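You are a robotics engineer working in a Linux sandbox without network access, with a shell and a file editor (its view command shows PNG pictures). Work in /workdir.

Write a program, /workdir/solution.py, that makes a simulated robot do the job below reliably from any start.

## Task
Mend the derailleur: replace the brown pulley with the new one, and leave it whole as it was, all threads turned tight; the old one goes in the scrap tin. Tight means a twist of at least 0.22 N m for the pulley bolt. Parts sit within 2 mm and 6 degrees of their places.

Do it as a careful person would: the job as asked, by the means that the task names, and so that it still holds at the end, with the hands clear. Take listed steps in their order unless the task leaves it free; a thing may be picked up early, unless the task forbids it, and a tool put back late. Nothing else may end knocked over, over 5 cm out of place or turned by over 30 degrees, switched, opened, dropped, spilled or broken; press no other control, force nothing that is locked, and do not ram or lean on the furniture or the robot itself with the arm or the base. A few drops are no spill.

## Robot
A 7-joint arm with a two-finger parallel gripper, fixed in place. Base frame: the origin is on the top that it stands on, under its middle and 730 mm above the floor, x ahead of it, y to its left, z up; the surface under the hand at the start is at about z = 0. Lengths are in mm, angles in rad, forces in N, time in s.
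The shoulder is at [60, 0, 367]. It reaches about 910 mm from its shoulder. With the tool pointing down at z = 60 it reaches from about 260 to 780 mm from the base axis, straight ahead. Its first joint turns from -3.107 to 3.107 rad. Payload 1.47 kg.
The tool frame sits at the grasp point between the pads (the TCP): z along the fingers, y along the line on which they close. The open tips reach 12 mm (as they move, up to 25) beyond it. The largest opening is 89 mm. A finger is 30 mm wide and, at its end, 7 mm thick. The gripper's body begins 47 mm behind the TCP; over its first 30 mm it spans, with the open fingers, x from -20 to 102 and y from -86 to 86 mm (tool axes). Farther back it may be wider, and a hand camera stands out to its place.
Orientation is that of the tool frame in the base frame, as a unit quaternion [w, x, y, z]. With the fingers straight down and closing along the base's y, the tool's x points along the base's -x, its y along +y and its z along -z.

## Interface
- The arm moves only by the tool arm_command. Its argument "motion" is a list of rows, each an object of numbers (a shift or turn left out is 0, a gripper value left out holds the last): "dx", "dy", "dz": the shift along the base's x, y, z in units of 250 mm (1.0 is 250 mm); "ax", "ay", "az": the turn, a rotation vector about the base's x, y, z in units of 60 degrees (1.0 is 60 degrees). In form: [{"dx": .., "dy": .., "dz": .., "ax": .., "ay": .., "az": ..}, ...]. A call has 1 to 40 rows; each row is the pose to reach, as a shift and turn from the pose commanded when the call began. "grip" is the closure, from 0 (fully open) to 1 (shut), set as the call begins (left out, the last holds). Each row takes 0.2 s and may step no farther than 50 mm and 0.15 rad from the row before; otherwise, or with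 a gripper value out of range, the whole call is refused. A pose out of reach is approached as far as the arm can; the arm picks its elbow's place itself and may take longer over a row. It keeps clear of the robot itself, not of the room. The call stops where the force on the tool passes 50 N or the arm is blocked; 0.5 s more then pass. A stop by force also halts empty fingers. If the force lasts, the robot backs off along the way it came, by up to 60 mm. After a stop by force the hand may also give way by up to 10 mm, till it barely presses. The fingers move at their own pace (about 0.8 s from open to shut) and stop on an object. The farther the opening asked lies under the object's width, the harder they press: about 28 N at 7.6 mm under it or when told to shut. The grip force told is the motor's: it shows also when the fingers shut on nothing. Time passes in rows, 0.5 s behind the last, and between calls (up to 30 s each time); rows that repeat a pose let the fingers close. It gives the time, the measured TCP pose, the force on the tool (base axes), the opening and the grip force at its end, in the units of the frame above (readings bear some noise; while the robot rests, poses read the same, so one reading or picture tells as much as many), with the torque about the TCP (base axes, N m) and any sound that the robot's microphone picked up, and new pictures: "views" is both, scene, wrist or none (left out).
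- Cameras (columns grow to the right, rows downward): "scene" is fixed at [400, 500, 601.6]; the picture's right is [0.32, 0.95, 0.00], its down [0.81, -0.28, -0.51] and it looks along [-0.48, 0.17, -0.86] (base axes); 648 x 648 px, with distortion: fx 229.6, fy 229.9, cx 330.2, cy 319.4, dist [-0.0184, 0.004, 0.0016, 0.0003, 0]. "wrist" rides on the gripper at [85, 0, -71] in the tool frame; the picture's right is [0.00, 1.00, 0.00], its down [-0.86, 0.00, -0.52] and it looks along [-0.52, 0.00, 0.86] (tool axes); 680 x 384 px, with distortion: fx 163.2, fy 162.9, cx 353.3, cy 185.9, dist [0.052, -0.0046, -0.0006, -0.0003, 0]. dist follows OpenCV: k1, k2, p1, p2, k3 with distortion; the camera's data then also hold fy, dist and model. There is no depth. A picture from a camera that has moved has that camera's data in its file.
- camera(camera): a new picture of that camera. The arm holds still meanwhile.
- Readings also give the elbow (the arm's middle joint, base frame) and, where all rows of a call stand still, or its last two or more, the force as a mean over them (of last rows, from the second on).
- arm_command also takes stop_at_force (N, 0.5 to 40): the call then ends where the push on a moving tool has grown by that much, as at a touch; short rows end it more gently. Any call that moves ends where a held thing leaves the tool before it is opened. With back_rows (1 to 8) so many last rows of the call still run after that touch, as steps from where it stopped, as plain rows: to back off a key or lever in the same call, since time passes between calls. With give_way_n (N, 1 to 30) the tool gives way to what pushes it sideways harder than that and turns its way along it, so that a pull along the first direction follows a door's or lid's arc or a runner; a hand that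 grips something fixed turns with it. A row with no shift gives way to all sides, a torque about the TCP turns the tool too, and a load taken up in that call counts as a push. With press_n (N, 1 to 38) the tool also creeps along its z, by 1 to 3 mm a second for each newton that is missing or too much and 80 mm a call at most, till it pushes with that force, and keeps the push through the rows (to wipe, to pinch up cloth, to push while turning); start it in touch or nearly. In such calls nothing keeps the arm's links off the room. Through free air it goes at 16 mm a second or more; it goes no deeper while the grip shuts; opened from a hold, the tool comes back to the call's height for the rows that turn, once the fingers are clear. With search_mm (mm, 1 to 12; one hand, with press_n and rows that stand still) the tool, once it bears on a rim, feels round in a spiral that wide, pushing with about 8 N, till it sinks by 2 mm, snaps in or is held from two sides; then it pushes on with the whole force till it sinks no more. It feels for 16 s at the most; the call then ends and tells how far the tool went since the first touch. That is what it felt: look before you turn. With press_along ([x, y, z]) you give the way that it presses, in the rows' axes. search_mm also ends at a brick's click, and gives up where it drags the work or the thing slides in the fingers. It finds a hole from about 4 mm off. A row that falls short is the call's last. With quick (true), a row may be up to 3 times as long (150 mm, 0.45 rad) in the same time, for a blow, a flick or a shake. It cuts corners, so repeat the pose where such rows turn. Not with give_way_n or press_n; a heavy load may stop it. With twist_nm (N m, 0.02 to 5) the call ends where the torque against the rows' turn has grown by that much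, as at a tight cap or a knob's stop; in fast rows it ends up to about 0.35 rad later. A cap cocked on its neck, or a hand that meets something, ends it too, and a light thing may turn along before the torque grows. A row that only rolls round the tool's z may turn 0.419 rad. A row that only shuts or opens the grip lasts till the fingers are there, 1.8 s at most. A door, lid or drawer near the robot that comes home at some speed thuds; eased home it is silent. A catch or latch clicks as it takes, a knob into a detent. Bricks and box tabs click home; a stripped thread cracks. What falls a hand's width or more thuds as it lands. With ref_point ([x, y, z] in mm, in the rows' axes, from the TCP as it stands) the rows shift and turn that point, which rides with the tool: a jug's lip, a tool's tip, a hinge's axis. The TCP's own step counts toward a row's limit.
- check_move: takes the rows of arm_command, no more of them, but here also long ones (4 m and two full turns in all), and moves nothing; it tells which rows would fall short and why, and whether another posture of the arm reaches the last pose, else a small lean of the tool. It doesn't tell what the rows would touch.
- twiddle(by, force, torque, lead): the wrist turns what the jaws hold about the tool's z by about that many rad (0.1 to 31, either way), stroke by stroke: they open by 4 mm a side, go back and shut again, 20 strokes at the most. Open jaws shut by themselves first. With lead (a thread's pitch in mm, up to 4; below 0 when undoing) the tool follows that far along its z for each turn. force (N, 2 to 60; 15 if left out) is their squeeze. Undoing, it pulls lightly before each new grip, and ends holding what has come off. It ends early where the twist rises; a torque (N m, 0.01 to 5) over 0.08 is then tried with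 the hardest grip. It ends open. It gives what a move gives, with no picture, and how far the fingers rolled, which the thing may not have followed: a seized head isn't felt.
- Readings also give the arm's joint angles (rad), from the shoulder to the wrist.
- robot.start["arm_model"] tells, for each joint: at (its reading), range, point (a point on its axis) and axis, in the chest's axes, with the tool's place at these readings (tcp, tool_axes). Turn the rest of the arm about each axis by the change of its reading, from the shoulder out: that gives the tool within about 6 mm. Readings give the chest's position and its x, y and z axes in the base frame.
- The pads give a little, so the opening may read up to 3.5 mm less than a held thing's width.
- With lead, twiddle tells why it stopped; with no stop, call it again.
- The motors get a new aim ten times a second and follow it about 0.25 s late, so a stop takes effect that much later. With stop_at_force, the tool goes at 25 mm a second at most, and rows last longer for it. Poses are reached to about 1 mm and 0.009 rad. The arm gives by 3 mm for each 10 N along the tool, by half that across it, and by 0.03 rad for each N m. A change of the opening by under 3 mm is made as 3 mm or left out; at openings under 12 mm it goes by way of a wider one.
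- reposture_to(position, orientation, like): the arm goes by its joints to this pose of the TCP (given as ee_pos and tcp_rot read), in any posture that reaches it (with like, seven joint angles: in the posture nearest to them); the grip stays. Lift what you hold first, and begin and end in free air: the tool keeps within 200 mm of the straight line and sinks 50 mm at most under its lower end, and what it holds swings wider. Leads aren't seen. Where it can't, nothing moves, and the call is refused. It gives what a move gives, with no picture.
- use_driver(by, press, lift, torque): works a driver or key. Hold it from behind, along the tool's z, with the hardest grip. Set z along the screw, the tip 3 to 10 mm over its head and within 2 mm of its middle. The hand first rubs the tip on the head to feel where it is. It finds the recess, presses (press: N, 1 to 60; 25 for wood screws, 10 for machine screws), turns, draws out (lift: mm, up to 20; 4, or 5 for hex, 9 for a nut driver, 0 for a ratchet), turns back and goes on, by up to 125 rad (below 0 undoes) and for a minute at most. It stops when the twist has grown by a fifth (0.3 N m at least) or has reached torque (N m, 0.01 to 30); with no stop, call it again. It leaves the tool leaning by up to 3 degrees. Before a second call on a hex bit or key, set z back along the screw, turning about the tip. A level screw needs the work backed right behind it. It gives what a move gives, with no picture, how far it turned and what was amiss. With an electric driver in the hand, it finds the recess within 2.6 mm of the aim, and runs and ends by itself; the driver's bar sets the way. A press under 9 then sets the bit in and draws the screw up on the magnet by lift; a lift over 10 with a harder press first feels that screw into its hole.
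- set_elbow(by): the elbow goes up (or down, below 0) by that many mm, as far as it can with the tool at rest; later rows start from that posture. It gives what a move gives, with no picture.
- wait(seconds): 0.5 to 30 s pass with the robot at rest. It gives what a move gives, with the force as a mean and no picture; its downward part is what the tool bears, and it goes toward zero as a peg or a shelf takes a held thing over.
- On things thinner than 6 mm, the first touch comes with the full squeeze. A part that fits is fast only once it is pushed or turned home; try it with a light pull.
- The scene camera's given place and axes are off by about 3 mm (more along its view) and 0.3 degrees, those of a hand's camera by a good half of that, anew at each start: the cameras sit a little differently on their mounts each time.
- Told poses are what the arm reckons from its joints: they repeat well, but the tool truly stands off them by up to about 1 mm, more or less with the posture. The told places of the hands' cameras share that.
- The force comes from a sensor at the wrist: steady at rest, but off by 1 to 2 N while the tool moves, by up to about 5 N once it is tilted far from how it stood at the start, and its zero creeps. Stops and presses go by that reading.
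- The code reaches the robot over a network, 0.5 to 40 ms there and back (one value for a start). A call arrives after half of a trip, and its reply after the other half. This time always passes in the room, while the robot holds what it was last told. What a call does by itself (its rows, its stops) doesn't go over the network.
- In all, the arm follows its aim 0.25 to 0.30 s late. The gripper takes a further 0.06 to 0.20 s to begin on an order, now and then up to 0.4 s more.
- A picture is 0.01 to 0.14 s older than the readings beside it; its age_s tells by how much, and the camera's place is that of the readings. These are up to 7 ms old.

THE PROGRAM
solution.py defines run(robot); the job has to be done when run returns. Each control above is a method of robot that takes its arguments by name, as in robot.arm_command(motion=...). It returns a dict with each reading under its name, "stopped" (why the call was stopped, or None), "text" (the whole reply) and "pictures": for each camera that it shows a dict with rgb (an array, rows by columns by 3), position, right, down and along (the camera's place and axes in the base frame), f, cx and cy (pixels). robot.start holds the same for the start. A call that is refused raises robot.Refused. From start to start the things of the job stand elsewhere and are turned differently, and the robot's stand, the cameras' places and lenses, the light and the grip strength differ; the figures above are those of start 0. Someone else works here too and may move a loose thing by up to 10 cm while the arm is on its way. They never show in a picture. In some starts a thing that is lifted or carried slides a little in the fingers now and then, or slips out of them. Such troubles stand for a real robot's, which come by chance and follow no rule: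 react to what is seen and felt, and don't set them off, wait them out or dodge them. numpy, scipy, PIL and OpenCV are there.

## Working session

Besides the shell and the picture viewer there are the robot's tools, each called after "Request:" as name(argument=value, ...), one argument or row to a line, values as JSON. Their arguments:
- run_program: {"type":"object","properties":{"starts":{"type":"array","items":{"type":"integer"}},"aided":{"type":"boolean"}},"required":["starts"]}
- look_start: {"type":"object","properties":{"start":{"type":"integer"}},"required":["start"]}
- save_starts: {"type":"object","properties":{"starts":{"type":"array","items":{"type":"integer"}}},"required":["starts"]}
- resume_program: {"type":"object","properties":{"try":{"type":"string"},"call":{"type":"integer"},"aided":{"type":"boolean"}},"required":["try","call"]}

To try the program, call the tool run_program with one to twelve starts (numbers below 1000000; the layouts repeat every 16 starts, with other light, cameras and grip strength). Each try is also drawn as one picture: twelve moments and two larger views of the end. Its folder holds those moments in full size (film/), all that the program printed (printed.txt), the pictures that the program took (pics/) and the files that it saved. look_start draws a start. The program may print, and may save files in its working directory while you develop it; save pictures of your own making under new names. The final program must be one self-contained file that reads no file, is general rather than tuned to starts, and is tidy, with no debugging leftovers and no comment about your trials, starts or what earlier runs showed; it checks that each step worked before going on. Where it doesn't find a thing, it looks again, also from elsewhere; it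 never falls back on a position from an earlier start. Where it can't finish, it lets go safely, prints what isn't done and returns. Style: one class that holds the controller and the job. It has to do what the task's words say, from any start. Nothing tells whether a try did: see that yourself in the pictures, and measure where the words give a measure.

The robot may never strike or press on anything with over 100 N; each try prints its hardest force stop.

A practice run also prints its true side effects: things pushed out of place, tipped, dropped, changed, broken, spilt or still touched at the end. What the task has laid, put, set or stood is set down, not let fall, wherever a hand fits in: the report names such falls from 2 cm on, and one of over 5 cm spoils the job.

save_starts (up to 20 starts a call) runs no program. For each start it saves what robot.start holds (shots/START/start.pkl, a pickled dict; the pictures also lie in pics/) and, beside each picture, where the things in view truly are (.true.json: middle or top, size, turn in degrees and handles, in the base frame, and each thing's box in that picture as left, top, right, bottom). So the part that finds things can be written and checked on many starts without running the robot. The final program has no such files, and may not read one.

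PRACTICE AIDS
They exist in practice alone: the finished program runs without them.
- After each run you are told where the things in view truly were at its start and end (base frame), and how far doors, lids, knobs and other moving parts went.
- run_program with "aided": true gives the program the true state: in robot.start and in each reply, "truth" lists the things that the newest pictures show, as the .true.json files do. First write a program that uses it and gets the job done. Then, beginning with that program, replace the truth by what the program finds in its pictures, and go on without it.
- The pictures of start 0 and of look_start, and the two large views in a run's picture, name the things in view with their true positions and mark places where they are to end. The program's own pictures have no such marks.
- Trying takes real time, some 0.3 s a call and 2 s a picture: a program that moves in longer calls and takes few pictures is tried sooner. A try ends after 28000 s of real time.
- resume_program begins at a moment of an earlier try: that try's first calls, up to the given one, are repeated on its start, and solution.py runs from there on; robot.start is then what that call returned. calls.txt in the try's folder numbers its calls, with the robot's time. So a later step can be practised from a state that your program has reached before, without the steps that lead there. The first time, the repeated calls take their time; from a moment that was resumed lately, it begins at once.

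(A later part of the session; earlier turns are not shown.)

```bash
cd /workdir; sed -n 1,420p dev/job.py
```

```text
# The arm.

SHOULDER = np.array([60.0, 0.0, 367.0])
CLEAR = 112.0


def finger_reach(opening):
    """How far the fingertips stand beyond the TCP."""
    return np.sqrt(55 ** 2 - (opening / 2 - 9.03) ** 2) - 30.04


def bearing(p):
    return heading_of(p - SHOULDER)


def stretch(p, R):
    """The distance from the shoulder to the wrist with the tool at this pose."""
    out = unit((p - SHOULDER) * [1, 1, 0])
    return norm(p - 247 * R[:, 2] - 76 * unit(out - (out @ R[:, 2]) * R[:, 2]) - SHOULDER)


def leaning(yaw, *points):
    """The tool at this heading, leaning about its closing line just enough to reach all the points."""
    for lean in rad(np.arange(0, 31)):
        for R in (down(yaw) @ turn(side * lean * Y) for side in (1, -1)):
            if all(stretch(p, R) < 630 for p in points):
                return R
    raise RuntimeError("a place is out of reach")


def nearest(yaw, period, wanted):
    return wanted + wrap(yaw - wanted, period)


# Things to find: outline, heights at which it may rest, turn after which it looks the same.
THINGS = {
    "stand": (STAND, [0], 2 * np.pi),
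    "key": (HANDLE, [13], np.pi),
    "block": (BLOCK, [0], np.pi / 2),
    "rack": (RACK, [0], np.pi),
    "tin": (TIN, [BOARD], np.pi),
    "new pulley": (NEW_PULLEY, [19, BOARD], TOOTH),
    "old pulley": (OLD_PULLEY, [SEAT, BOARD, 13], TOOTH),
    "plate": (PLATE, [PLATE_SEAT, BOARD], np.pi),
}


class Mechanic:
    """Replaces the derailleur's brown pulley."""

    def __init__(self, robot):
        self.robot, self.reply = robot, robot.start
        self.aim, self.landings = self.tool, 0
        self.mount = np.zeros(3)
        self.places = {}
        self.held = None

    def log(self, *words):
        pass

    # Moving.

    @property
    def tool(self):
        w, x, y, z = self.reply["tcp_rot"]
        return np.array(self.reply["ee_pos"], float), Rotation.from_quat([x, y, z, w]).as_matrix()

    def call(self, control, **arguments):
        """Runs a control that leaves the tool where it sees fit; gives why it stopped."""
        self.reply = getattr(self.robot, control)(**arguments)
        self.aim, self.landings = self.tool, 0
        return self.reply["stopped"]

    def move(self, p=None, R=None, step=40.0, rest=0, **options):
        """Goes straight to a pose, rolling the way that the last joint allows; tells whether it got there."""
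        p0, R0 = self.aim
        p, R = p0 if p is None else p, R0 if R is None else R
        spin = self.reply["joint angles"][6] - wrap(bearing(p) - heading(R)) + wrap(bearing(p) - bearing(p0))
        spin = nearest(heading(R) - heading(R0), 2 * np.pi, spin if norm(rotvec(R @ R0.T)) > 0.3 else 0)
        tilt = rotvec(turn(-spin * Z) @ R @ R0.T)
        count = int(max(1, np.ceil(norm(p - p0) / step), np.ceil(np.hypot(spin, norm(tilt)) / 0.135)))
        if count + rest > 40:
            return (self.move((p + p0) / 2, turn(spin / 2 * Z) @ turn(tilt / 2) @ R0, step, **options)
                    and self.move(p, R, step, rest, **options))
        rows = [np.r_[(p - p0) * t / 250, rotvec(turn(spin * t * Z) @ turn(tilt * t)) / rad(60)]
                for t in np.minimum(np.arange(1, count + rest + 1) / count, 1)]
        motion = [dict(zip(("dx", "dy", "dz", "ax", "ay", "az"), map(float, row))) for row in rows]
        self.reply = self.robot.arm_command(motion=motion, **options)
        now = self.tool
        if self.reply["stopped"] or norm(now[0] - p) > 6:
            self.aim, self.landings = now, 0
            return False
        # The arm's own aim is not told, so it is taken as the running mean of where the tool lands.
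        self.landings += 1
        share = 1 / min(self.landings, 3) if norm(p - p0) > 2.5 else 0
        self.aim = p + share * (now[0] - p), turn(share * rotvec(now[1] @ R.T)) @ R
        return True

    def overhang(self):
        """How far the fingers or their load hang below the TCP."""
        return max(25.0, self.held[1][0][2] if self.held else 0)

    def rise(self):
        p = self.aim[0]
        if p[2] < CLEAR + self.overhang() - 3:
            self.move(np.r_[p[:2], CLEAR + self.overhang()])
        self.check_hold()

    def travel(self, p, R, **options):
        """Goes to a pose by way of a height at which the hand clears the work."""
        self.rise()
        level = max(CLEAR + self.overhang(), p[2])
        if self.aim[0][2] > level + 60 or level > p[2] + 3:
            self.move(np.r_[p[:2], max(level, self.aim[0][2])], R)
            self.check_hold()
        arrived = self.move(p, R, **options)
        self.check_hold()
        return arrived

    def set_opening(self, width):
        self.reply = self.robot.arm_command(motion=[{}], grip=float(np.clip(1 - width / 89, 0, 1)))

    def press(self, force, **options):
        """Bears down with this force and gives the height of the TCP."""
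        self.call("arm_command", motion=[{}] * 6, press_n=force, press_along=[0, 0, -1], **options)
        self.check_hold()
        return self.tool[0][2]

    # Seeing.

    def picture(self):
        self.move(rest=1, views="wrist")
        return make_view(self.reply["pictures"]["wrist"], self.tool, self.mount)

    def look_from(self, p, R):
        self.travel(p, R)
        return self.picture()

    def look_at(self, point, yaw, back=45.0, side=0.0):
        """A picture from just clear of the work, with the point ahead of the fingers."""
        p = np.r_[spot((point, down(yaw)), -back, side)[:2], CLEAR + self.overhang()]
        return self.look_from(p, leaning(yaw, p))

    def spot_in_both(self, name, views, near, radius):
        """The best place of a thing on which two views agree, as (score, pose)."""
        shape, levels, period = THINGS[name]
        yaws = self.cage_yaw() + rad(np.arange(-60, 61, 6)) if name == "stand" else np.arange(0, period, rad(6))
        best = 0.0, None
        for level in levels:
            for _, pose in search(views[0], shape, near * [1, 1, 0] + level * Z, radius, yaws, 5):
                score, pose = search(views[0], shape, pose[0], 14, yaws)[0]
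                score = min(score, search(views[1], shape, pose[0], 4, heading(pose[1]) + rad([-3, 0, 3]))[0][0])
                if score > best[0]:
                    best = score, pose
        return best

    def find_stand(self):
        """Looks round from high up till it sees the stand with the cage on it."""
        start = self.aim[0]
        self.move(np.r_[start[:2], max(start[2], 370)])
        self.call("set_elbow", by=200)
        first = bearing(start)
        for angle in first + rad([0, 25, -25, 50, -50, 75, -75, -100, -125, -150]):
            p = np.r_[spot((SHOULDER, down(angle)), 470)[:2], 370]
            while abs(wrap(angle - bearing(self.aim[0]))) > 0.9:
                between = bearing(self.aim[0]) + 0.8 * np.sign(wrap(angle - bearing(self.aim[0])))
                self.move(np.r_[spot((SHOULDER, down(between)), 470)[:2], 370], down(between))
            view = self.look_from(p, down(angle))
            for _, rough in search(view, STAND, view["eye"] * [1, 1, 0], 420, rad(np.arange(0, 180, 6)), 3):
                for flip in (0, np.pi):
                    R = rough[1] @ turn(flip * Z)
                    score, pose = search(view, STAND, spot(rough, -25, 17.5) - R @ [-25, 17.5, 0], 12, heading(R) + rad(np.arange(-6, 7, 2)))[0]
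                    cage = search(view, CAGE, pose[0], 5, [heading(pose[1])])[0][0]
                    self.log("stand?", score, cage, pose[0])
                    if score > 0.6 and cage > 0.45:
                        self.places["stand"] = pose
                        return
        raise RuntimeError("the derailleur is not to be seen")

    def survey(self, *names):
        """Finds things anywhere round the stand, from two places high above it."""
        centre = self.places["stand"][0]
        yaw = bearing(centre)
        missing = list(names)
        for ahead, side in ((30, 0), (30, 170), (30, -170), (-90, 0)):
            views = []
            for shift in (-45, 45):
                p = spot((centre, down(yaw)), ahead, side + shift, -340)
                self.rise()
                self.move(np.r_[self.aim[0][:2], max(self.aim[0][2], 340)])
                views.append(self.look_from(p, leaning(yaw, p)))
            for name in list(missing):
                score, pose = self.spot_in_both(name, views, views[0]["eye"], 420)
                self.log("survey", name, score, pose and pose[0])
                if score > 0.6:
                    self.places[name] = pose
                    missing.remove(name)
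            if not missing:
                self.move(np.r_[centre[:2], 340], down(yaw))
                return
        raise RuntimeError("not to be seen: " + ", ".join(missing))

    def match(self, view, shape, pose, radius=6.0, spread=4.0, freedom=(5, 5, 0, 0, 0, 0.1), least=0.5, name=""):
        """The pose of a shape near this one, or None where it isn't there."""
        yaws = heading(pose[1]) + rad(np.arange(-spread, spread + 0.1, 2))
        score, found = search(view, shape, pose[0], radius, yaws)[0]
        found, share, _ = refine([view], shape, found, freedom)
        self.log("match", name, score, share, found[0][:2], (found[0] - pose[0])[:2], np.degrees(wrap(heading(found[1]) - heading(pose[1]))))
        return found if score > least else None

    def locate(self, name, yaw, **vantage):
        """Looks closely at a thing, following it if it has been moved; gives its pose and the picture."""
        for _ in range(4):
            view = self.look_at(self.places[name][0], yaw, **vantage)
            pose = self.match(view, THINGS[name][0], self.places[name], 8, 8, least=0.55, name=name)
            if pose:
                self.places[name] = pose
                return pose, view
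            self.survey(name)
        raise RuntimeError(f"the {name} does not stay in sight")

    def locate_cage(self, shape, yaw, **vantage):
        """The stand's pose, sharpened on this outline of what sits on it; gives the picture too."""
        for _ in range(3):
            stand, view = self.locate("stand", yaw, **vantage)
            pose = self.match(view, shape, stand, 3, 2, least=0.4, name="cage")
            if pose:
                return pose, view
        raise RuntimeError("the cage does not look as it should")

    def cage_yaw(self, quarters=0):
        """The heading from the black pulley to the brown one, turned by so many quarter turns."""
        return heading(self.places["stand"][1]) + quarters * np.pi / 2

    def calibrate(self):
        """Finds how the hand's camera sits by rolling the hand over the cage."""
        cage, view = self.locate_cage(CAGE, self.cage_yaw(), back=20)
        views = [view] + [self.look_at(cage[0], self.cage_yaw(k), back=20) for k in (-2, -1)]
        for _ in range(2):
            cage, share, shift = refine([dict(v, eye=v["eye"] + v["tool"][1] @ self.mount) for v in views],
                                        CAGE, cage, spans=(5, 3, 2, 1.5, 1.5), mount_freedom=2.0)
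            self.mount = self.mount + shift
        self.log("mount", self.mount, share, cage[0])
        if share < 0.5:
            raise RuntimeError("the cage plate does not fit its outline")
        self.places["stand"] = cage

    def bolt_height(self, view, cage, end):
        """How high the tip of the bolt in this end of the cage stands, or None with no bolt there."""
        poses = [(spot(cage, end * AXLE, 0, z), cage[1]) for z in np.arange(59, 76)]
        scores = [search(view, HEAD, p, 0, [0.0])[0][0] - 0.002 * p[2] for p, _ in poses]
        pose, share, _ = refine([view], HEAD, poses[np.argmax(scores)], (0.1, 0.1, 3, 0, 0, 0))
        self.log("bolt height", end, max(scores), share, pose[0][2])
        return pose[0][2] if max(scores) > 0.4 else None

    def feel(self, point):
        """The height of the surface at a point, under the shut fingertips."""
        self.rise()
        self.set_opening(0)
        self.travel(point + (finger_reach(0) + 7) * Z, down(self.cage_yaw(-1)), stop_at_force=8)
        height = self.press(4) - finger_reach(0)
        self.log("feel", point, height, self.reply["force"])
        self.move(self.aim[0] + 15 * Z)
        return height

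    # Holding. self.held is (name, pose in the tool's frame, opening).

    def held_pose(self, tool):
        p, R = self.held[1]
        return tool[0] + tool[1] @ p, tool[1] @ R

    def note_hold(self, name, pose, tool, width):
        self.held = name, ((pose[0] - tool[0]) @ tool[1], tool[1].T @ pose[1]), width
        self.log("   hold", name, self.held[1][0], np.degrees(rotvec(self.held[1][1] @ down(0))))

    def check_hold(self):
        if self.held and abs(self.reply["width"] - self.held[2]) > 2.5:
            name, self.held = self.held[0], None
            raise InterruptedError(f"the {name} slipped out of the fingers")

    def inspect(self, view, shape, spread=0.0):
        """Corrects where the held part sits in the fingers. Far off along the line of sight means slid down."""
        p, R = self.held_pose(view["tool"])
        yaws = heading(R) + rad(np.arange(-spread, spread + 0.1, 2))
        slides = np.arange(0, 10, 1.5)
        scores = np.array([search(view, shape, p - slide * Z, 0.4, yaws)[0][0] for slide in slides])
        slid = scores[2:].max() > scores[:2].max() + 0.05
        score, pose = search(view, shape, p - slid * slides[np.argmax(scores)] * Z, 0.9, yaws)[0]
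        pose = refine([view], shape, pose, (0.4, 0.4, 2 * slid, 0, 0, rad(spread)))[0]
        self.log("inspect", scores, score, (pose[0] - p) @ view["tool"][1])
        if score > 0.5:
            self.note_hold(self.held[0], pose, view["tool"], self.held[2])

    def grasp(self, name, pose, p, R, width):
        """Goes down round a thing from just above it and shuts the fingers; tells whether they hold it."""
        if not self.move(p, R, step=12, stop_at_force=8):
            self.log("grasp stopped", self.reply["stopped"], self.tool[0] - p)
            return False
        before = self.tool
        self.set_opening(0)
        self.log("grasp", name, before[0] - p, self.tool[0] - p, self.reply["width"], self.reply["force"], self.reply["finger_force"])
        if abs(self.reply["width"] - width) > 2:
            self.set_opening(width + 14)
            return False
        self.note_hold(name, pose, self.tool, self.reply["width"])
        return True

    def release(self, gap=12.0):
        self.move(self.aim[0] + 1.1 * Z)
        self.set_opening(self.held[2] + gap)
        self.held = None

    def tool_for(self, point, R):
        """Where the TCP must be, turned as R, for the held thing's base to be at this point."""
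        return point - R @ self.held[1][0]

    def insert(self, home, R, depth, force=5.0):
        """Lowers the held thing's base to home, feeling for the hole if it meets a rim up to depth above."""
        p, slack = self.tool_for(home, R), min(depth / 2, 4.0)
        self.move(p + (depth + 3) * Z, R, step=12, stop_at_force=8)
        self.check_hold()
        self.log("land", self.held[0], self.tool[0] - p, np.degrees(rotvec(self.tool[1] @ R.T)))
        if depth > 3:
            self.move(p + 1.0 * Z, R, step=5, stop_at_force=4)
            self.check_hold()
        gap = self.press(force) - p[2]
        self.log("pressed", self.tool[0] - p, self.reply["force"])
        for _ in range(3 if depth > 3 else 1):
            if depth and gap > slack:
                gap = self.press(force + 2, search_mm=3) - p[2]
                self.log("searched", self.tool[0] - p, self.reply["force"], self.reply["stopped"], self.reply["text"].split("\n")[-1])
        return gap < slack

    # The key.

    def take_key(self):
        yaw = nearest(heading(self.places["key"][1]), np.pi, self.cage_yaw())
        key, first = self.locate("key", yaw - np.pi / 2, back=20)
        block = self.places.get("block")
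        if not block or norm((block[0] - key[0])[:2]) > 5:
            block = self.match(first, BLOCK, (key[0] * [1, 1, 0], self.places["stand"][1]), 3.5, 44, name="block")
        if not block:
            return False
        self.places["block"] = block
        self.set_opening(40)
        second = self.look_from(key[0] + 125 * Z, down(yaw))
        if not self.match(second, HANDLE, key, 3, 2, name="key again"):
            return False
        key = refine([first, second], HANDLE, key, (5, 5, 0.5, 0, 0, 0.1))[0]
        handle = spot(key, z=81)
        up = unit(handle - spot(block, z=28.5))
        across = unit(np.cross(up, down(nearest(heading(key[1]), np.pi, yaw))[:, 0]))
        R = np.column_stack([np.cross(across, up), across, up])
        self.log("key lean", up, handle)
        self.move(handle + 40 * up, R @ down(0))
        if not self.grasp("key", (handle - 81 * up, R), handle + 3 * up, R @ down(0), 16):
            return False
        self.move(handle + 42 * up, step=10)
        self.rise()
        return True

    def inspect_key(self, view, with_tip=True):
        """Measures how far the key has slid down in the fingers and, before a plain ground, where its tip is."""
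        tip, R = self.held_pose(view["tool"])
        slides = np.arange(-8, 30, 0.5)
        ends = [silhouette(view, HANDLE_END, (tip - slide * R[:, 2], R))[0] for slide in slides]
        yellow = sample(view["log"], project(view, ends)).mean(1) @ [0, 1, -1]
        slide = slides[np.nonzero(yellow > 0.6 * yellow.max())[0][-1]]
        pose = refine([view], HANDLE_END, (tip - slide * R[:, 2], R), (0, 0, 3, 0, 0, 0), (2, 1.5))[0]
        score, seen = search(view, KEY_TIP, pose[0], 4, [heading(R)])[0]
        if with_tip and score > 0.85:
            seen = refine([view], KEY_TIP, seen, (2, 2, 0, 0, 0, 0))[0][0]
            pose = seen, turn(np.cross(R[:, 2], unit(spot(pose, z=81) - seen))) @ R
        self.log("inspect key", score, slide)
        self.note_hold("key", pose, view["tool"], self.held[2])

    def return_key(self):
        if not self.held:
            self.insist(self.take_key)
        block, view = self.locate("block", self.cage_yaw(), back=45, side=45)
        self.inspect_key(view)
        R = turn(self.cage_yaw() * Z) @ self.held[1][1].T
        view = self.look_from(self.tool_for(spot(block, z=44 + 16), R), R)
        self.inspect_key(view, with_tip=False)
        block = self.match(view, np.vstack([BLOCK] + [circle(0, 3, 44, 44, DARK)] * 3), block, 3, 2, name="block again")
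        if not block or not self.insert(spot(block, z=13), R, 31):
            self.move(self.aim[0] + 30 * Z, step=10)
            return False
        self.places["key"], self.places["block"] = self.held_pose(self.tool), block
        self.release(24)
        self.rise()
        return True

    def seat_key(self, end):
        """Sets the key into a bolt and turns it clockwise till a light twist shows that it has taken."""
        if self.held and self.held[1][0][2] > 95:
            self.insist(self.return_key)
        if not self.held:
            self.insist(self.take_key)
        R = down(self.cage_yaw(-1))
        cage, view = self.locate_cage(SEATED_PLATE, heading(R), back=20, side=-150)
        self.inspect_key(view)
        height = self.bolt_height(view, cage, end)
        if height is None:
            raise RuntimeError("a bolt is not in its hole")
        view = self.look_from(self.tool_for(spot(cage, end * AXLE, 0, height + 19 + 14), R), R)
        self.inspect_key(view, with_tip=False)
        cage = self.match(view, SEATED_PLATE, cage, 4, 2, least=0.4, name="cage again")
        if not cage or not self.move(self.tool_for(spot(cage, end * AXLE, 0, height + 19 + 5), R), R, stop_at_force=8):
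            return False
        self.log("key on", spot(cage, end * AXLE), self.held_pose(self.tool)[0])
        return "twist" in self.drive(14, 0.15)

    def drive(self, by, torque):
        stopped = self.call("use_driver", by=by, press=10, lift=5, torque=torque) or ""
        self.check_hold()
        self.log("drive", self.reply["t"], self.reply.get("turned"), stopped, self.held_pose(self.tool)[0], self.reply["moment"], np.degrees(rotvec(self.tool[1] @ down(heading(self.tool[1])).T)))
        return stopped
```

```bash
cd /workdir; sed -n 421,900p dev/job.py; cat dev/debug.py dev/build.sh dev/resume.py dev/lg.sh dev/zoom.py
```

```text
    def leave_bolt(self):
        self.move(self.aim[0] - 18 * self.aim[1][:, 2], step=6)
        self.rise()
        self.call("set_elbow", by=200)

    def loosen(self, end):
        done = self.seat_key(end)
        if done:
            self.drive(-2.0, 2.0)
            done = self.reply["turned"] < -0.9
        self.leave_bolt()
        return done

    def tighten(self, end):
        """Rolls the seated key on till the wrist feels a tight bolt, then eases off."""
        twist = 0.0
        if self.seat_key(end):
            self.press(6)
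            zero, (p, R) = self.reply["moment"][2], self.aim
            for angle in rad(np.arange(1.2, 40, 1.2)):
                self.move(p, turn(-angle * Z) @ R, rest=1)
                twist = self.reply["moment"][2] - max(zero, 0)
                if twist > 0.36:
                    break
            self.log("twist", np.degrees(angle), zero, twist, self.reply["moment"], self.held_pose(self.tool)[0])
            self.move(p, turn((rad(4) - angle) * Z) @ R)
        self.leave_bolt()
        return twist > 0.36

    # The bolts.

    def rack_hole(self, rack, end):
        """Where the rack's hole for the bolt of this end of the cage lies along the rack."""
        return 20.0 * end * np.sign(rack[1][:, 0] @ self.places["stand"][1][:, 0])

    def bolt_hand(self, end):
        rack = self.places["rack"]
        points = spot(self.places["stand"], end * AXLE), spot(rack, self.rack_hole(rack, end))
        return leaning(self.cage_yaw(-1), *(p + z * Z for p in points for z in (40, 150)))

    def pinch_bolt(self, base, R, height):
        """Shuts the fingers on a standing bolt's head with their tips this high above its lower end."""
        p = base + (height + max(0, 15 * abs(R[2, 0]) - 1.2)) * Z - finger_reach(8) * R[:, 2]
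        self.set_opening(18)
        self.travel(p + 11 * Z, R)
        return self.grasp("bolt", (base, turn(heading(R) * Z)), p, R, 8)

    def pick_bolt(self, base, R, lean=np.zeros(3)):
        """Draws a bolt out of a hole, first setting it upright if its head leans this far off."""
        if not self.pinch_bolt(base + lean, R, 12.2):
            return False
        if norm(lean) > 1:
            self.move(self.aim[0] - lean)
        free = self.move(self.aim[0] + 18 * Z, step=6, stop_at_force=9)
        self.check_hold()
        if not free:
            self.release()
        return free

    def spin_bolt(self, end, way):
        """Runs a loose bolt out of its thread (way -1) or down into it (way 1) with the fingers."""
        R = down(self.cage_yaw(-1))
        cage, view = self.locate_cage(SEATED_PLATE, heading(R), back=20, side=-150)
        height = self.bolt_height(view, cage, end)
        if height is None:
            raise RuntimeError("a bolt is not in its hole")
        if way > 0 and height < BOLT_TIGHT + 0.9:
            return True
        cage, _ = self.locate_cage(SEATED_PLATE, heading(R), back=10)
        if not self.pinch_bolt(spot(cage, end * AXLE, 0, height), R, 15.2):
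            return False
        self.held = None
        for _ in range(2):
            stopped = self.call("twiddle", by=31 * way, lead=0.8 * way)
            self.log("twiddle", self.reply["t"], stopped, self.tool[0] - spot(cage, end * AXLE), self.reply["width"], self.reply["text"].split("chest axes")[1][70:])
            if stopped or way > 0:
                break
        self.set_opening(18)
        self.move(self.aim[0] + 15 * Z)
        self.rise()
        self.call("set_elbow", by=200)
        return way < 0 or bool(stopped)

    def bolt_to_rack(self, end):
        R = self.bolt_hand(end)
        rack, _ = self.locate("rack", heading(R))
        if not self.held:
            cage, view = self.locate_cage(SEATED_PLATE, heading(R), back=10)
            if self.bolt_height(view, cage, end) is None:
                raise RuntimeError("a bolt is lost")
            if not self.pick_bolt(spot(cage, end * AXLE, 0, BOLT_LOOSE), R):
                self.spin_bolt(end, -1)
                return False
        hole = self.rack_hole(rack, end)
        view = self.look_from(self.tool_for(spot(rack, hole, 0, 19 + 14), R), R)
        self.inspect(view, HELD_BOLT)
        rack = self.match(view, np.vstack([RACK] + [circle(hole, 3, 19, 19, DARK)] * 3), rack, 3, 2, name="rack again")
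        if not rack or not self.insert(spot(rack, hole, 0, BOARD), R, 10):
            return False
        self.release()
        return True

    def bolt_to_cage(self, end):
        R = self.bolt_hand(end)
        cage, _ = self.locate_cage(SEATED_PLATE, heading(R), back=10)
        if not self.held:
            rack, view = self.locate("rack", heading(R))
            hole = self.rack_hole(rack, end)
            base = spot(rack, hole, 0, BOARD)
            bolt = self.match(view, HEAD, (base, rack[1]), 3, 0, (1, 1, 0, 0, 0, 0), name="bolt")
            if not bolt:
                raise RuntimeError("a bolt is lost")
            if not self.pick_bolt(base, R, bolt[0] - base):
                return False
        view = self.look_from(self.tool_for(spot(cage, end * AXLE, 0, 75 + 20), R), R)
        self.inspect(view, HELD_BOLT)
        cage = self.match(view, SEATED_PLATE, cage, 3, 2, least=0.4, name="cage again")
        if not cage or not self.insert(spot(cage, end * AXLE, 0, BOLT_LOOSE), R, 10.6):
            return False
        self.release()
        return True

    # The plate and the pulleys.

    def pick_plate(self):
        yaw = nearest(heading(self.places["plate"][1]), np.pi, self.cage_yaw())
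        plate, first = self.locate("plate", yaw, back=35)
        plate = plate[0], turn(nearest(heading(plate[1]), np.pi, yaw) * Z)
        R = down(heading(plate[1]))
        p = spot(plate, z=6.2 + finger_reach(4))
        self.set_opening(20)
        view = self.look_from(p + 16 * Z, R)
        if not self.match(view, PLATE, plate, 3, 2, least=0.3, name="plate again") or not self.grasp("plate", plate, p, R, 4):
            return False
        self.move(p + 12 * Z, step=6)
        return True

    def bare_board(self, axis, clearance):
        """A free place on the board beside the stand."""
        stand = self.places["stand"]
        for x, y in ((-60, -85), (115, -40), (-60, -140)):
            wanted = spot(stand, x, y, BOARD)
            place = free_place(self.look_at(wanted, self.cage_yaw(-1), back=70), wanted, axis, clearance)
            self.log("bare board", wanted, place)
            if place is not None:
                return place
        raise RuntimeError("there is no room on the board")

    def plate_aside(self):
        place = self.bare_board(AXLE * self.places["stand"][1][:, 0], 33)
        if not self.held:
            self.insist(self.pick_plate)
        R = down(self.cage_yaw())
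        self.inspect(self.look_from(self.tool_for(place + 30 * Z, R), R), HELD_PLATE)
        self.insert(place, R, 0, 3)
        if self.held_pose(self.tool)[0][2] > BOARD + 6:
            return False
        p, R = self.held_pose(self.tool)
        self.places["plate"] = np.r_[p[:2], BOARD], R
        self.release(16)
        return True

    def plate_on(self):
        cage, _ = self.locate_cage(HUBS, self.cage_yaw(), back=35)
        if not self.held:
            self.insist(self.pick_plate)
        R = cage[1] @ self.held[1][1].T
        view = self.look_from(self.tool_for(spot(cage, z=PLATE_SEAT + 25), R), R)
        self.inspect(view, HELD_PLATE)
        if not self.match(view, STAND, self.places["stand"], 3, 2, name="stand again"):
            return False
        self.insert(spot(cage, z=PLATE_SEAT), R, 2)
        self.places["plate"] = spot(cage, z=PLATE_SEAT), cage[1]
        self.release(16)
        return all(self.feel(spot(cage, end * AXLE, 0, 75)) < self.hub_top + 3.8 for end in (1, -1))

    def pick_pulley(self, name, yaw):
        pulley, first = self.locate(name, yaw)
        shape = THINGS[name][0]
        R = leaning(nearest(heading(pulley[1]) + np.pi / 2, TOOTH / 2, yaw), pulley[0] + 20 * Z, pulley[0] + 120 * Z)
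        grip = -1.5 * Z - (finger_reach(46) - 5.5) * (R[:, 2] + Z) + finger_reach(46) * Z
        self.set_opening(62)
        view = self.look_from(pulley[0] + grip + 25 * Z, R)
        if not self.match(view, shape, pulley, 3, 2, name="pulley again"):
            return False
        self.log("pulley z", refine([first, view], shape, pulley, (5, 5, 3, 0, 0, 0.1))[0][0] - pulley[0])
        pulley = refine([first, view], shape, pulley, (5, 5, 0.4, 0, 0, 0.1))[0]
        if not self.grasp(name, pulley, pulley[0] + grip, R, 45.3):
            return False
        self.move(pulley[0] + grip + 14 * Z, step=7)
        return True

    def scrap_old_pulley(self):
        yaw = nearest(heading(self.places["tin"][1]), np.pi, bearing(self.places["tin"][0]))
        tin, _ = self.locate("tin", yaw + np.pi / 2, back=45)
        if not self.held:
            self.insist(self.pick_pulley, "old pulley", self.cage_yaw())
        R = down(nearest(heading(tin[1]) + np.pi / 2, np.pi, bearing(tin[0])))
        view = self.look_from(self.tool_for(spot(tin, z=50), R), R)
        tin = self.match(view, TIN, tin, 10, 6, least=0.4, name="tin again")
        if not tin:
            return False
        self.insert(spot(tin, z=6), R, 0, 3)
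        if self.held_pose(self.tool)[0][2] > BOARD + 14:
            return False
        self.places["old pulley"] = spot(tin, z=4), self.held_pose(self.tool)[1]
        self.release(10)
        return True

    def fit_new_pulley(self):
        yaw = self.cage_yaw()
        if norm(self.places["new pulley"][0] - spot(self.places["stand"], AXLE, 0, SEAT)) > 20:
            self.seat = self.locate_cage(EMPTY_SEAT, yaw, back=15)[0]
        cage = self.seat
        if not self.held:
            self.insist(self.pick_pulley, "new pulley", yaw + np.clip(wrap(bearing(self.places["new pulley"][0]) - yaw), -0.4, 0.4))
        wanted = yaw + np.clip(wrap(heading(self.aim[1]) - yaw), -0.4, 0.4)
        R = min((cage[1] @ turn(k * TOOTH * Z) @ self.held[1][1].T for k in range(11)), key=lambda R: abs(wrap(heading(R) - wanted)))
        view = self.look_from(self.tool_for(spot(cage, AXLE, 0, SEAT + 22), R), R)
        self.inspect(view, NEW_PULLEY, 6)
        if not self.match(view, STAND, self.places["stand"], 3, 2, name="stand again"):
            return False
        self.insert(spot(cage, AXLE, 0, SEAT), R, 2)
        self.places["new pulley"] = spot(cage, AXLE, 0, SEAT), cage[1]
        self.release(14)
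        self.hub_top = self.feel(spot(cage, -AXLE, 0, 72))
        return self.feel(spot(cage, AXLE, 0, 72)) < self.hub_top + 0.8

    # The job.

    def insist(self, step, *arguments):
        """Repeats a step till it has worked."""
        for _ in range(6):
            try:
                if step(*arguments):
                    return
                self.log("RETRY", step.__name__)
            except InterruptedError as slip:
                self.log("SLIP", slip, self.tool[0])
                print(slip)
                self.picture()
                self.rise()
        raise RuntimeError(step.__name__.replace("_", " ") + " does not work")

    def prepare(self):
        self.find_stand()
        self.survey("key", "rack", "tin", "new pulley")
        self.calibrate()
        stand = self.places["stand"]
        self.places["plate"] = spot(stand, z=PLATE_SEAT), stand[1]
        self.places["old pulley"] = spot(stand, AXLE, 0, SEAT), stand[1]
        return True

    def steps(self):
        return [(self.prepare,), (self.loosen, 1), (self.loosen, -1), (self.return_key,),
                (self.spin_bolt, 1, -1), (self.bolt_to_rack, 1), (self.spin_bolt, -1, -1), (self.bolt_to_rack, -1),
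                (self.plate_aside,), (self.scrap_old_pulley,), (self.fit_new_pulley,), (self.plate_on,),
                (self.bolt_to_cage, 1), (self.spin_bolt, 1, 1), (self.bolt_to_cage, -1), (self.spin_bolt, -1, 1),
                (self.tighten, 1), (self.tighten, -1), (self.return_key,)]

    def work(self):
        for step in self.steps():
            self.insist(*step)
        self.move(np.r_[self.aim[0][:2], 220])


def run(robot):
    mechanic = Mechanic(robot)
    try:
        mechanic.work()
        print("Done.")
    except RuntimeError as error:
        print("Not done:", error)


import pickle, traceback
_out = open("log.txt", "w")
_views = []
_count = [0]
_truth = [None]


def _fmt(w):
    if isinstance(w, (float, np.floating)):
        return "%.2f" % w
    if isinstance(w, (np.ndarray, list, tuple)):
        try:
            return "[" + " ".join("%.2f" % x if abs(x) < 10 else "%.1f" % x for x in np.ravel(w)) + "]"
        except Exception:
            pass
    return str(w)


def _log(self, *words):
    print("%d/%d" % (_count[0], len(_views) - 1), *map(_fmt, words), file=_out, flush=True)


Mechanic.log = _log
_make_view = make_view


def make_view(picture, tool, mount):
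    _views.append(dict(pic=picture, tool=tool, mount=mount, call=_count[0], truth=_truth[0]))
    return _make_view(picture, tool, mount)


class _Spy:
    def __init__(self, robot):
        self._robot, self.start, self.Refused = robot, robot.start, robot.Refused

    def __getattr__(self, name):
        def call(**kw):
            _count[0] += 1
            r = getattr(self._robot, name)(**kw)
            _truth[0] = r.get("truth")
            if r.get("stopped") and name not in ("use_driver", "twiddle"):
                _log(None, "   STOP", name, r["stopped"].split(";")[0][:70], r.get("ee_pos"), r.get("force"), r.get("width"))
            extra = [l for l in r["text"].split("\n") if "sound" in l or "heard" in l]
            if extra:
                _log(None, "   SOUND", *extra)
            return r
        return call


_states = []
_RESUME = None  # RESUME


def _work(self):
    first = 0
    if _RESUME:
        first, state = pickle.loads(_RESUME)
        self.__dict__.update(state)
    for k, step in enumerate(self.steps()):
        if k >= first:
            _states.append((k, _count[0], pickle.dumps((k, {a: b for a, b in self.__dict__.items() if a not in ("robot", "reply")}))))
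            self.log("=== STEP", k, step[0].__name__, step[1:], "t", self.reply["t"])
            self.insist(*step)
    self.move(np.r_[self.aim[0][:2], 220])
    self.log("=== END t", self.reply["t"])


Mechanic.work = _work
_run = run


def run(robot):
    try:
        _run(_Spy(robot))
    except Exception:
        traceback.print_exc(file=_out)
        print(traceback.format_exc()[-300:])
    _out.flush()
    pickle.dump(_views, open("views.pkl", "wb"))
    pickle.dump(_states, open("states.pkl", "wb"))
cd /workdir; cat dev/vis.py dev/job.py dev/debug.py > solution.py; python3 -m py_compile solution.py
import sys,pickle,glob
S=pickle.load(open(glob.glob('/workdir/runs/%s*/states.pkl'%sys.argv[1])[0],'rb'))
k,call,blob=[x for x in S if x[0]==int(sys.argv[2])][0]
s=open('/workdir/solution.py').read().replace('_RESUME = None','_RESUME = %r'%blob)
open('/workdir/solution.py','w').write(s); print('call',call)
# usage: lg.sh RUN [fromstep] ; compact log
cut -c1-${W:-190} runs/$1/log.txt | awk -v s="STEP ${2:-1} " 'index($0,s){p=1} p' | grep -v "match stand\|survey\|match block\|match key\|match cage\|match rack" | awk '/inspect key/{a=$1; getline; sub(/.*hold key/,""); print a, "key", $0; next}{print}' | sed 's/the commanded pose.*//'
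import sys,pickle,glob; sys.path.insert(0,'dev')
import numpy as np, cv2
def views(r): return pickle.load(open(glob.glob('runs/%s*/views.pkl'%r)[0],'rb'))
def crop(v,x=353,y=200,hx=60,hy=60,s=3,tag=''):
    im=v['pic']['rgb'][max(0,y-hy):y+hy,x-hx:x+hx]; im=cv2.resize(im,None,fx=s,fy=s,interpolation=cv2.INTER_CUBIC)
    im=(255*np.clip(im/np.percentile(im,99),0,1)**.7).astype(np.uint8)[:,:,::-1].copy(); cv2.putText(im,tag,(3,14),0,.5,(0,255,255)); return im
def tile(ims,cols,out='v/a.png'):
    ims=list(ims)
    while len(ims)%cols: ims.append(ims[0]*0)
    cv2.imwrite(out,np.vstack([np.hstack(ims[i:i+cols]) for i in range(0,len(ims),cols)]))
if __name__=='__main__':
    V=views(sys.argv[1]); idx=[int(a) for a in sys.argv[2].split(',')]
    o=[float(a) for a in sys.argv[3:]] or [353,200,60,70,3]
    tile([crop(V[i],*map(int,o[:4]),o[4],str(i)) for i in idx],min(len(idx),max(1,int(1600/(2*o[2]*o[4])))))
```

```bash
cd /workdir; ls runs | tail -30; W=200 sh dev/lg.sh 017_start44 1 | head -90
```

```text
014_start24
014_start25
014_start26
014_start28
014_start29
014_start31
015_start2
016_start32
016_start33
016_start35
016_start36
016_start37
016_start38
016_start39
016_start40
016_start41
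016_start42
016_start45
017_start32
017_start35
017_start36
017_start38
017_start39
017_start41
017_start43
017_start44
017_start46
017_start47
017_start48
017_start49
18/5 === STEP 1 loosen [1.00] t 30.20
23/7 key lean [0.03 0.03 1.00] [83.0 670.5 94.5]
26/7 grasp key [0.19 -0.32 0.04] [0.19 -0.32 0.04] 15.50 [-0.20 -0.10 0.10] 28.40
26/7    hold key [0.53 0.06 84.0] [0.02 0.11 -0.02]
30/8 key  [-0.34 0.54 84.8] [-0.32 -0.50 -0.02]
30/8 bolt height 1 0.81 1.00 61.18
33/9 key  [-0.34 0.53 84.3] [-0.32 -0.50 -0.02]
34/9 key on [219.9 572.5 0.00] [219.9 572.6 84.7]
35/9 drive 75.20 0.84 the twist has grown [218.6 572.6 76.8] [-0.06 -0.01 0.07] [0.70 1.15 -0.00]
36/9 drive 87.80 -1.97  [220.2 571.2 77.4] [0.23 -0.09 0.00] [-1.66 -0.43 0.00]
39/9 === STEP 2 loosen [-1.00] t 90.60
41/10 key  [0.54 0.53 83.6] [-0.31 0.11 -0.02]
41/10 bolt height -1 0.80 1.00 61.14
44/11 key  [0.54 0.53 83.4] [-0.31 0.11 -0.02]
45/11 key on [267.9 524.6 0.00] [268.0 524.2 85.0]
46/11 drive 117.30 0.07 the twist has grown [268.2 523.6 77.7] [-0.04 -0.06 0.13] [0.47 -1.05 -0.00]
47/11 drive 130.00 -1.97  [267.5 524.7 77.8] [0.10 -0.06 -0.01] [-0.27 1.31 0.01]
50/11 === STEP 3 return_key [] t 132.80
52/12 key  [-0.69 0.53 84.2] [-0.31 -0.76 -0.02]
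55/13 key  [-0.69 0.53 84.0] [-0.31 -0.76 -0.02]
56/13 land key [0.21 -0.07 34.0] [-0.01 -0.02 -0.21]
57/13    STOP arm_command stopped in row 3: the force on the tool changed by as much as was aske [80.8 668.8 127.9] [0.00 -0.80 0.30] 15.50
58/13 pressed [-0.39 0.73 30.9] [-0.60 -2.40 4.20]
59/13    STOP arm_command stopped in row 6: it sank and bears again, or is held from two sides [81.9 665.5 97.1] [0.20 -0.50 0.60] 15.50
59/13 searched [0.41 -2.87 0.10] [0.20 -0.50 0.60] stopped in row 6: it sank and bears again, or is held from two sides; 
62/13 === STEP 4 spin_bolt [1.00 -1.00] t 158.00
64/14 bolt height 1 0.84 1.00 61.59
71/15 grasp bolt [-0.24 0.10 0.58] [-0.34 0.00 0.28] 7.00 [0.20 -0.10 -0.30] 27.90
71/15    hold bolt [0.16 0.21 40.2] [0.04 -0.11 0.08]
72/15 twiddle 236.80 None [-0.74 0.30 103.3] 13.30 -16.232
strokes: 6
73/15 twiddle 279.60 it has come off its thread and is still held [-0.34 -0.80 109.9] 7.00 -9.599
strokes: 4
stopped: it has come off its thread and is still held
77/15 === STEP 5 bolt_to_rack [1.00] t 283.30
81/17 bolt height 1 0.81 0.70 64.28
86/17 grasp bolt [0.36 -0.11 0.24] [-0.24 0.29 0.04] 8.10 [-1.40 0.80 -0.90] 28.00
86/17    hold bolt [-1.39 0.53 37.3] [-0.23 -6.05 0.12]
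87/17    STOP arm_command stopped in row 2: the force on the tool changed by as much as was aske [218.3 570.5 101.3] [-0.50 0.40 -0.70] 8.10
92/18 bolt height 1 0.82 0.75 64.39
99/19 grasp bolt [-0.17 0.45 0.58] [-0.47 0.05 0.08] 7.00 [0.70 -0.80 -0.90] 28.10
99/19    hold bolt [0.30 0.37 40.0] [0.00 0.00 -0.01]
100/19 twiddle 351.40 it has come off its thread and is still held [-1.47 -0.55 109.8] 8.50 -7.871
strokes: 6
stopped: it has come off its thread and is still held
104/19 RETRY bolt_to_rack
108/21 bolt height 1 0.79 0.80 64.50
113/21 grasp bolt [0.70 -0.83 -0.46] [-0.80 0.07 -0.46] 8.10 [-0.90 1.00 -0.70] 27.90
113/21    hold bolt [-0.59 0.69 36.8] [-0.11 -5.75 0.27]
114/21    STOP arm_command stopped in row 2: the force on the tool changed by as much as was aske [217.9 570.5 101.0] [-0.90 1.10 -0.80] 8.10
119/22 bolt height 1 0.83 0.65 63.96
126/23 grasp bolt [0.39 -0.43 -0.99] [-0.31 0.27 0.11] 8.10 [-0.30 1.20 -0.60] 28.20
126/23    hold bolt [-0.07 0.45 40.0] [-0.06 -0.15 0.03]
127/23 twiddle 452.30 None [-0.51 -0.53 105.4] 13.70 -16.232
strokes: 6
128/23 twiddle 521.70 None [-0.51 0.17 104.8] 13.70 -9.704
strokes: 5
132/23 RETRY bolt_to_rack
136/25 bolt height 1 0.81 0.70 63.36
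141/25 grasp bolt [-0.44 -0.28 -0.16] [-0.94 0.22 -0.06] 8.10 [-1.00 1.50 -0.50] 28.40
141/25    hold bolt [-0.75 0.76 37.2] [0.09 -5.92 0.10]
142/25    STOP arm_command stopped in row 2: the force on the tool changed by as much as was aske [217.2 570.3 101.1] [-1.40 1.00 -0.50] 8.10
147/26 bolt height 1 0.82 0.75 63.48
154/27 grasp bolt [-0.37 -0.19 -0.11] [-0.77 0.31 -0.11] 8.10 [-0.40 1.10 -0.60] 27.80
154/27    hold bolt [0.37 0.87 39.8] [-0.15 0.06 0.14]
155/27 twiddle 564.40 it has come off its thread and is still held [-1.57 0.91 109.1] 7.00 -3.665
strokes: 2
stopped: it has come off its thread and is still held
159/27 RETRY bolt_to_rack
163/29 bolt height 1 0.81 0.80 63.55
168/29 grasp bolt [0.05 -0.18 -0.16] [-0.85 0.22 0.04] 8.10 [-0.60 1.40 -0.40] 27.70
168/29    hold bolt [-0.89 0.65 37.3] [0.16 -6.02 0.08]
169/29    STOP arm_command stopped in row 2: the force on the tool changed by as much as was aske [216.8 569.9 101.8] [-0.20 0.40 -0.30] 8.10
174/30 bolt height 1 0.81 0.40 63.38
181/31 grasp bolt [0.55 -0.19 0.09] [-0.35 0.91 0.59] 7.00 [0.60 3.00 -0.60] 28.10
181/31    hold bolt [-0.54 1.01 40.5] [-0.17 -0.19 -0.13]
182/31 twiddle 636.60 it has come off its thread and is still held [-0.65 0.51 110.2] 8.50 -7.871
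strokes: 6
stopped: it has come off its thread and is still held
186/31 RETRY bolt_to_rack
190/33 bolt height 1 0.83 0.95 63.20
195/33 grasp bolt [0.33 -0.49 0.24] [-0.57 -0.19 0.54] 8.10 [-0.40 1.60 -0.60] 27.80
195/33    hold bolt [-0.80 0.44 37.8] [-0.24 -5.94 0.25]
196/33    STOP arm_command stopped in row 2: the force on the tool changed by as much as was aske [218.5 571.9 108.4] [0.60 -0.20 6.70] 8.10
201/34 bolt height 1 0.80 0.60 61.97
208/35 grasp bolt [-0.27 0.60 -0.10] [0.13 0.20 -0.10] 8.10 [1.80 -1.70 -0.20] 28.10
208/35    hold bolt [-0.36 0.16 39.8] [-0.17 -0.19 -0.05]
209/35 twiddle 678.80 it has come off its thread and is still held [0.13 0.50 108.1] 8.10 -3.665
strokes: 2
stopped: it has come off its thread and is still held
```

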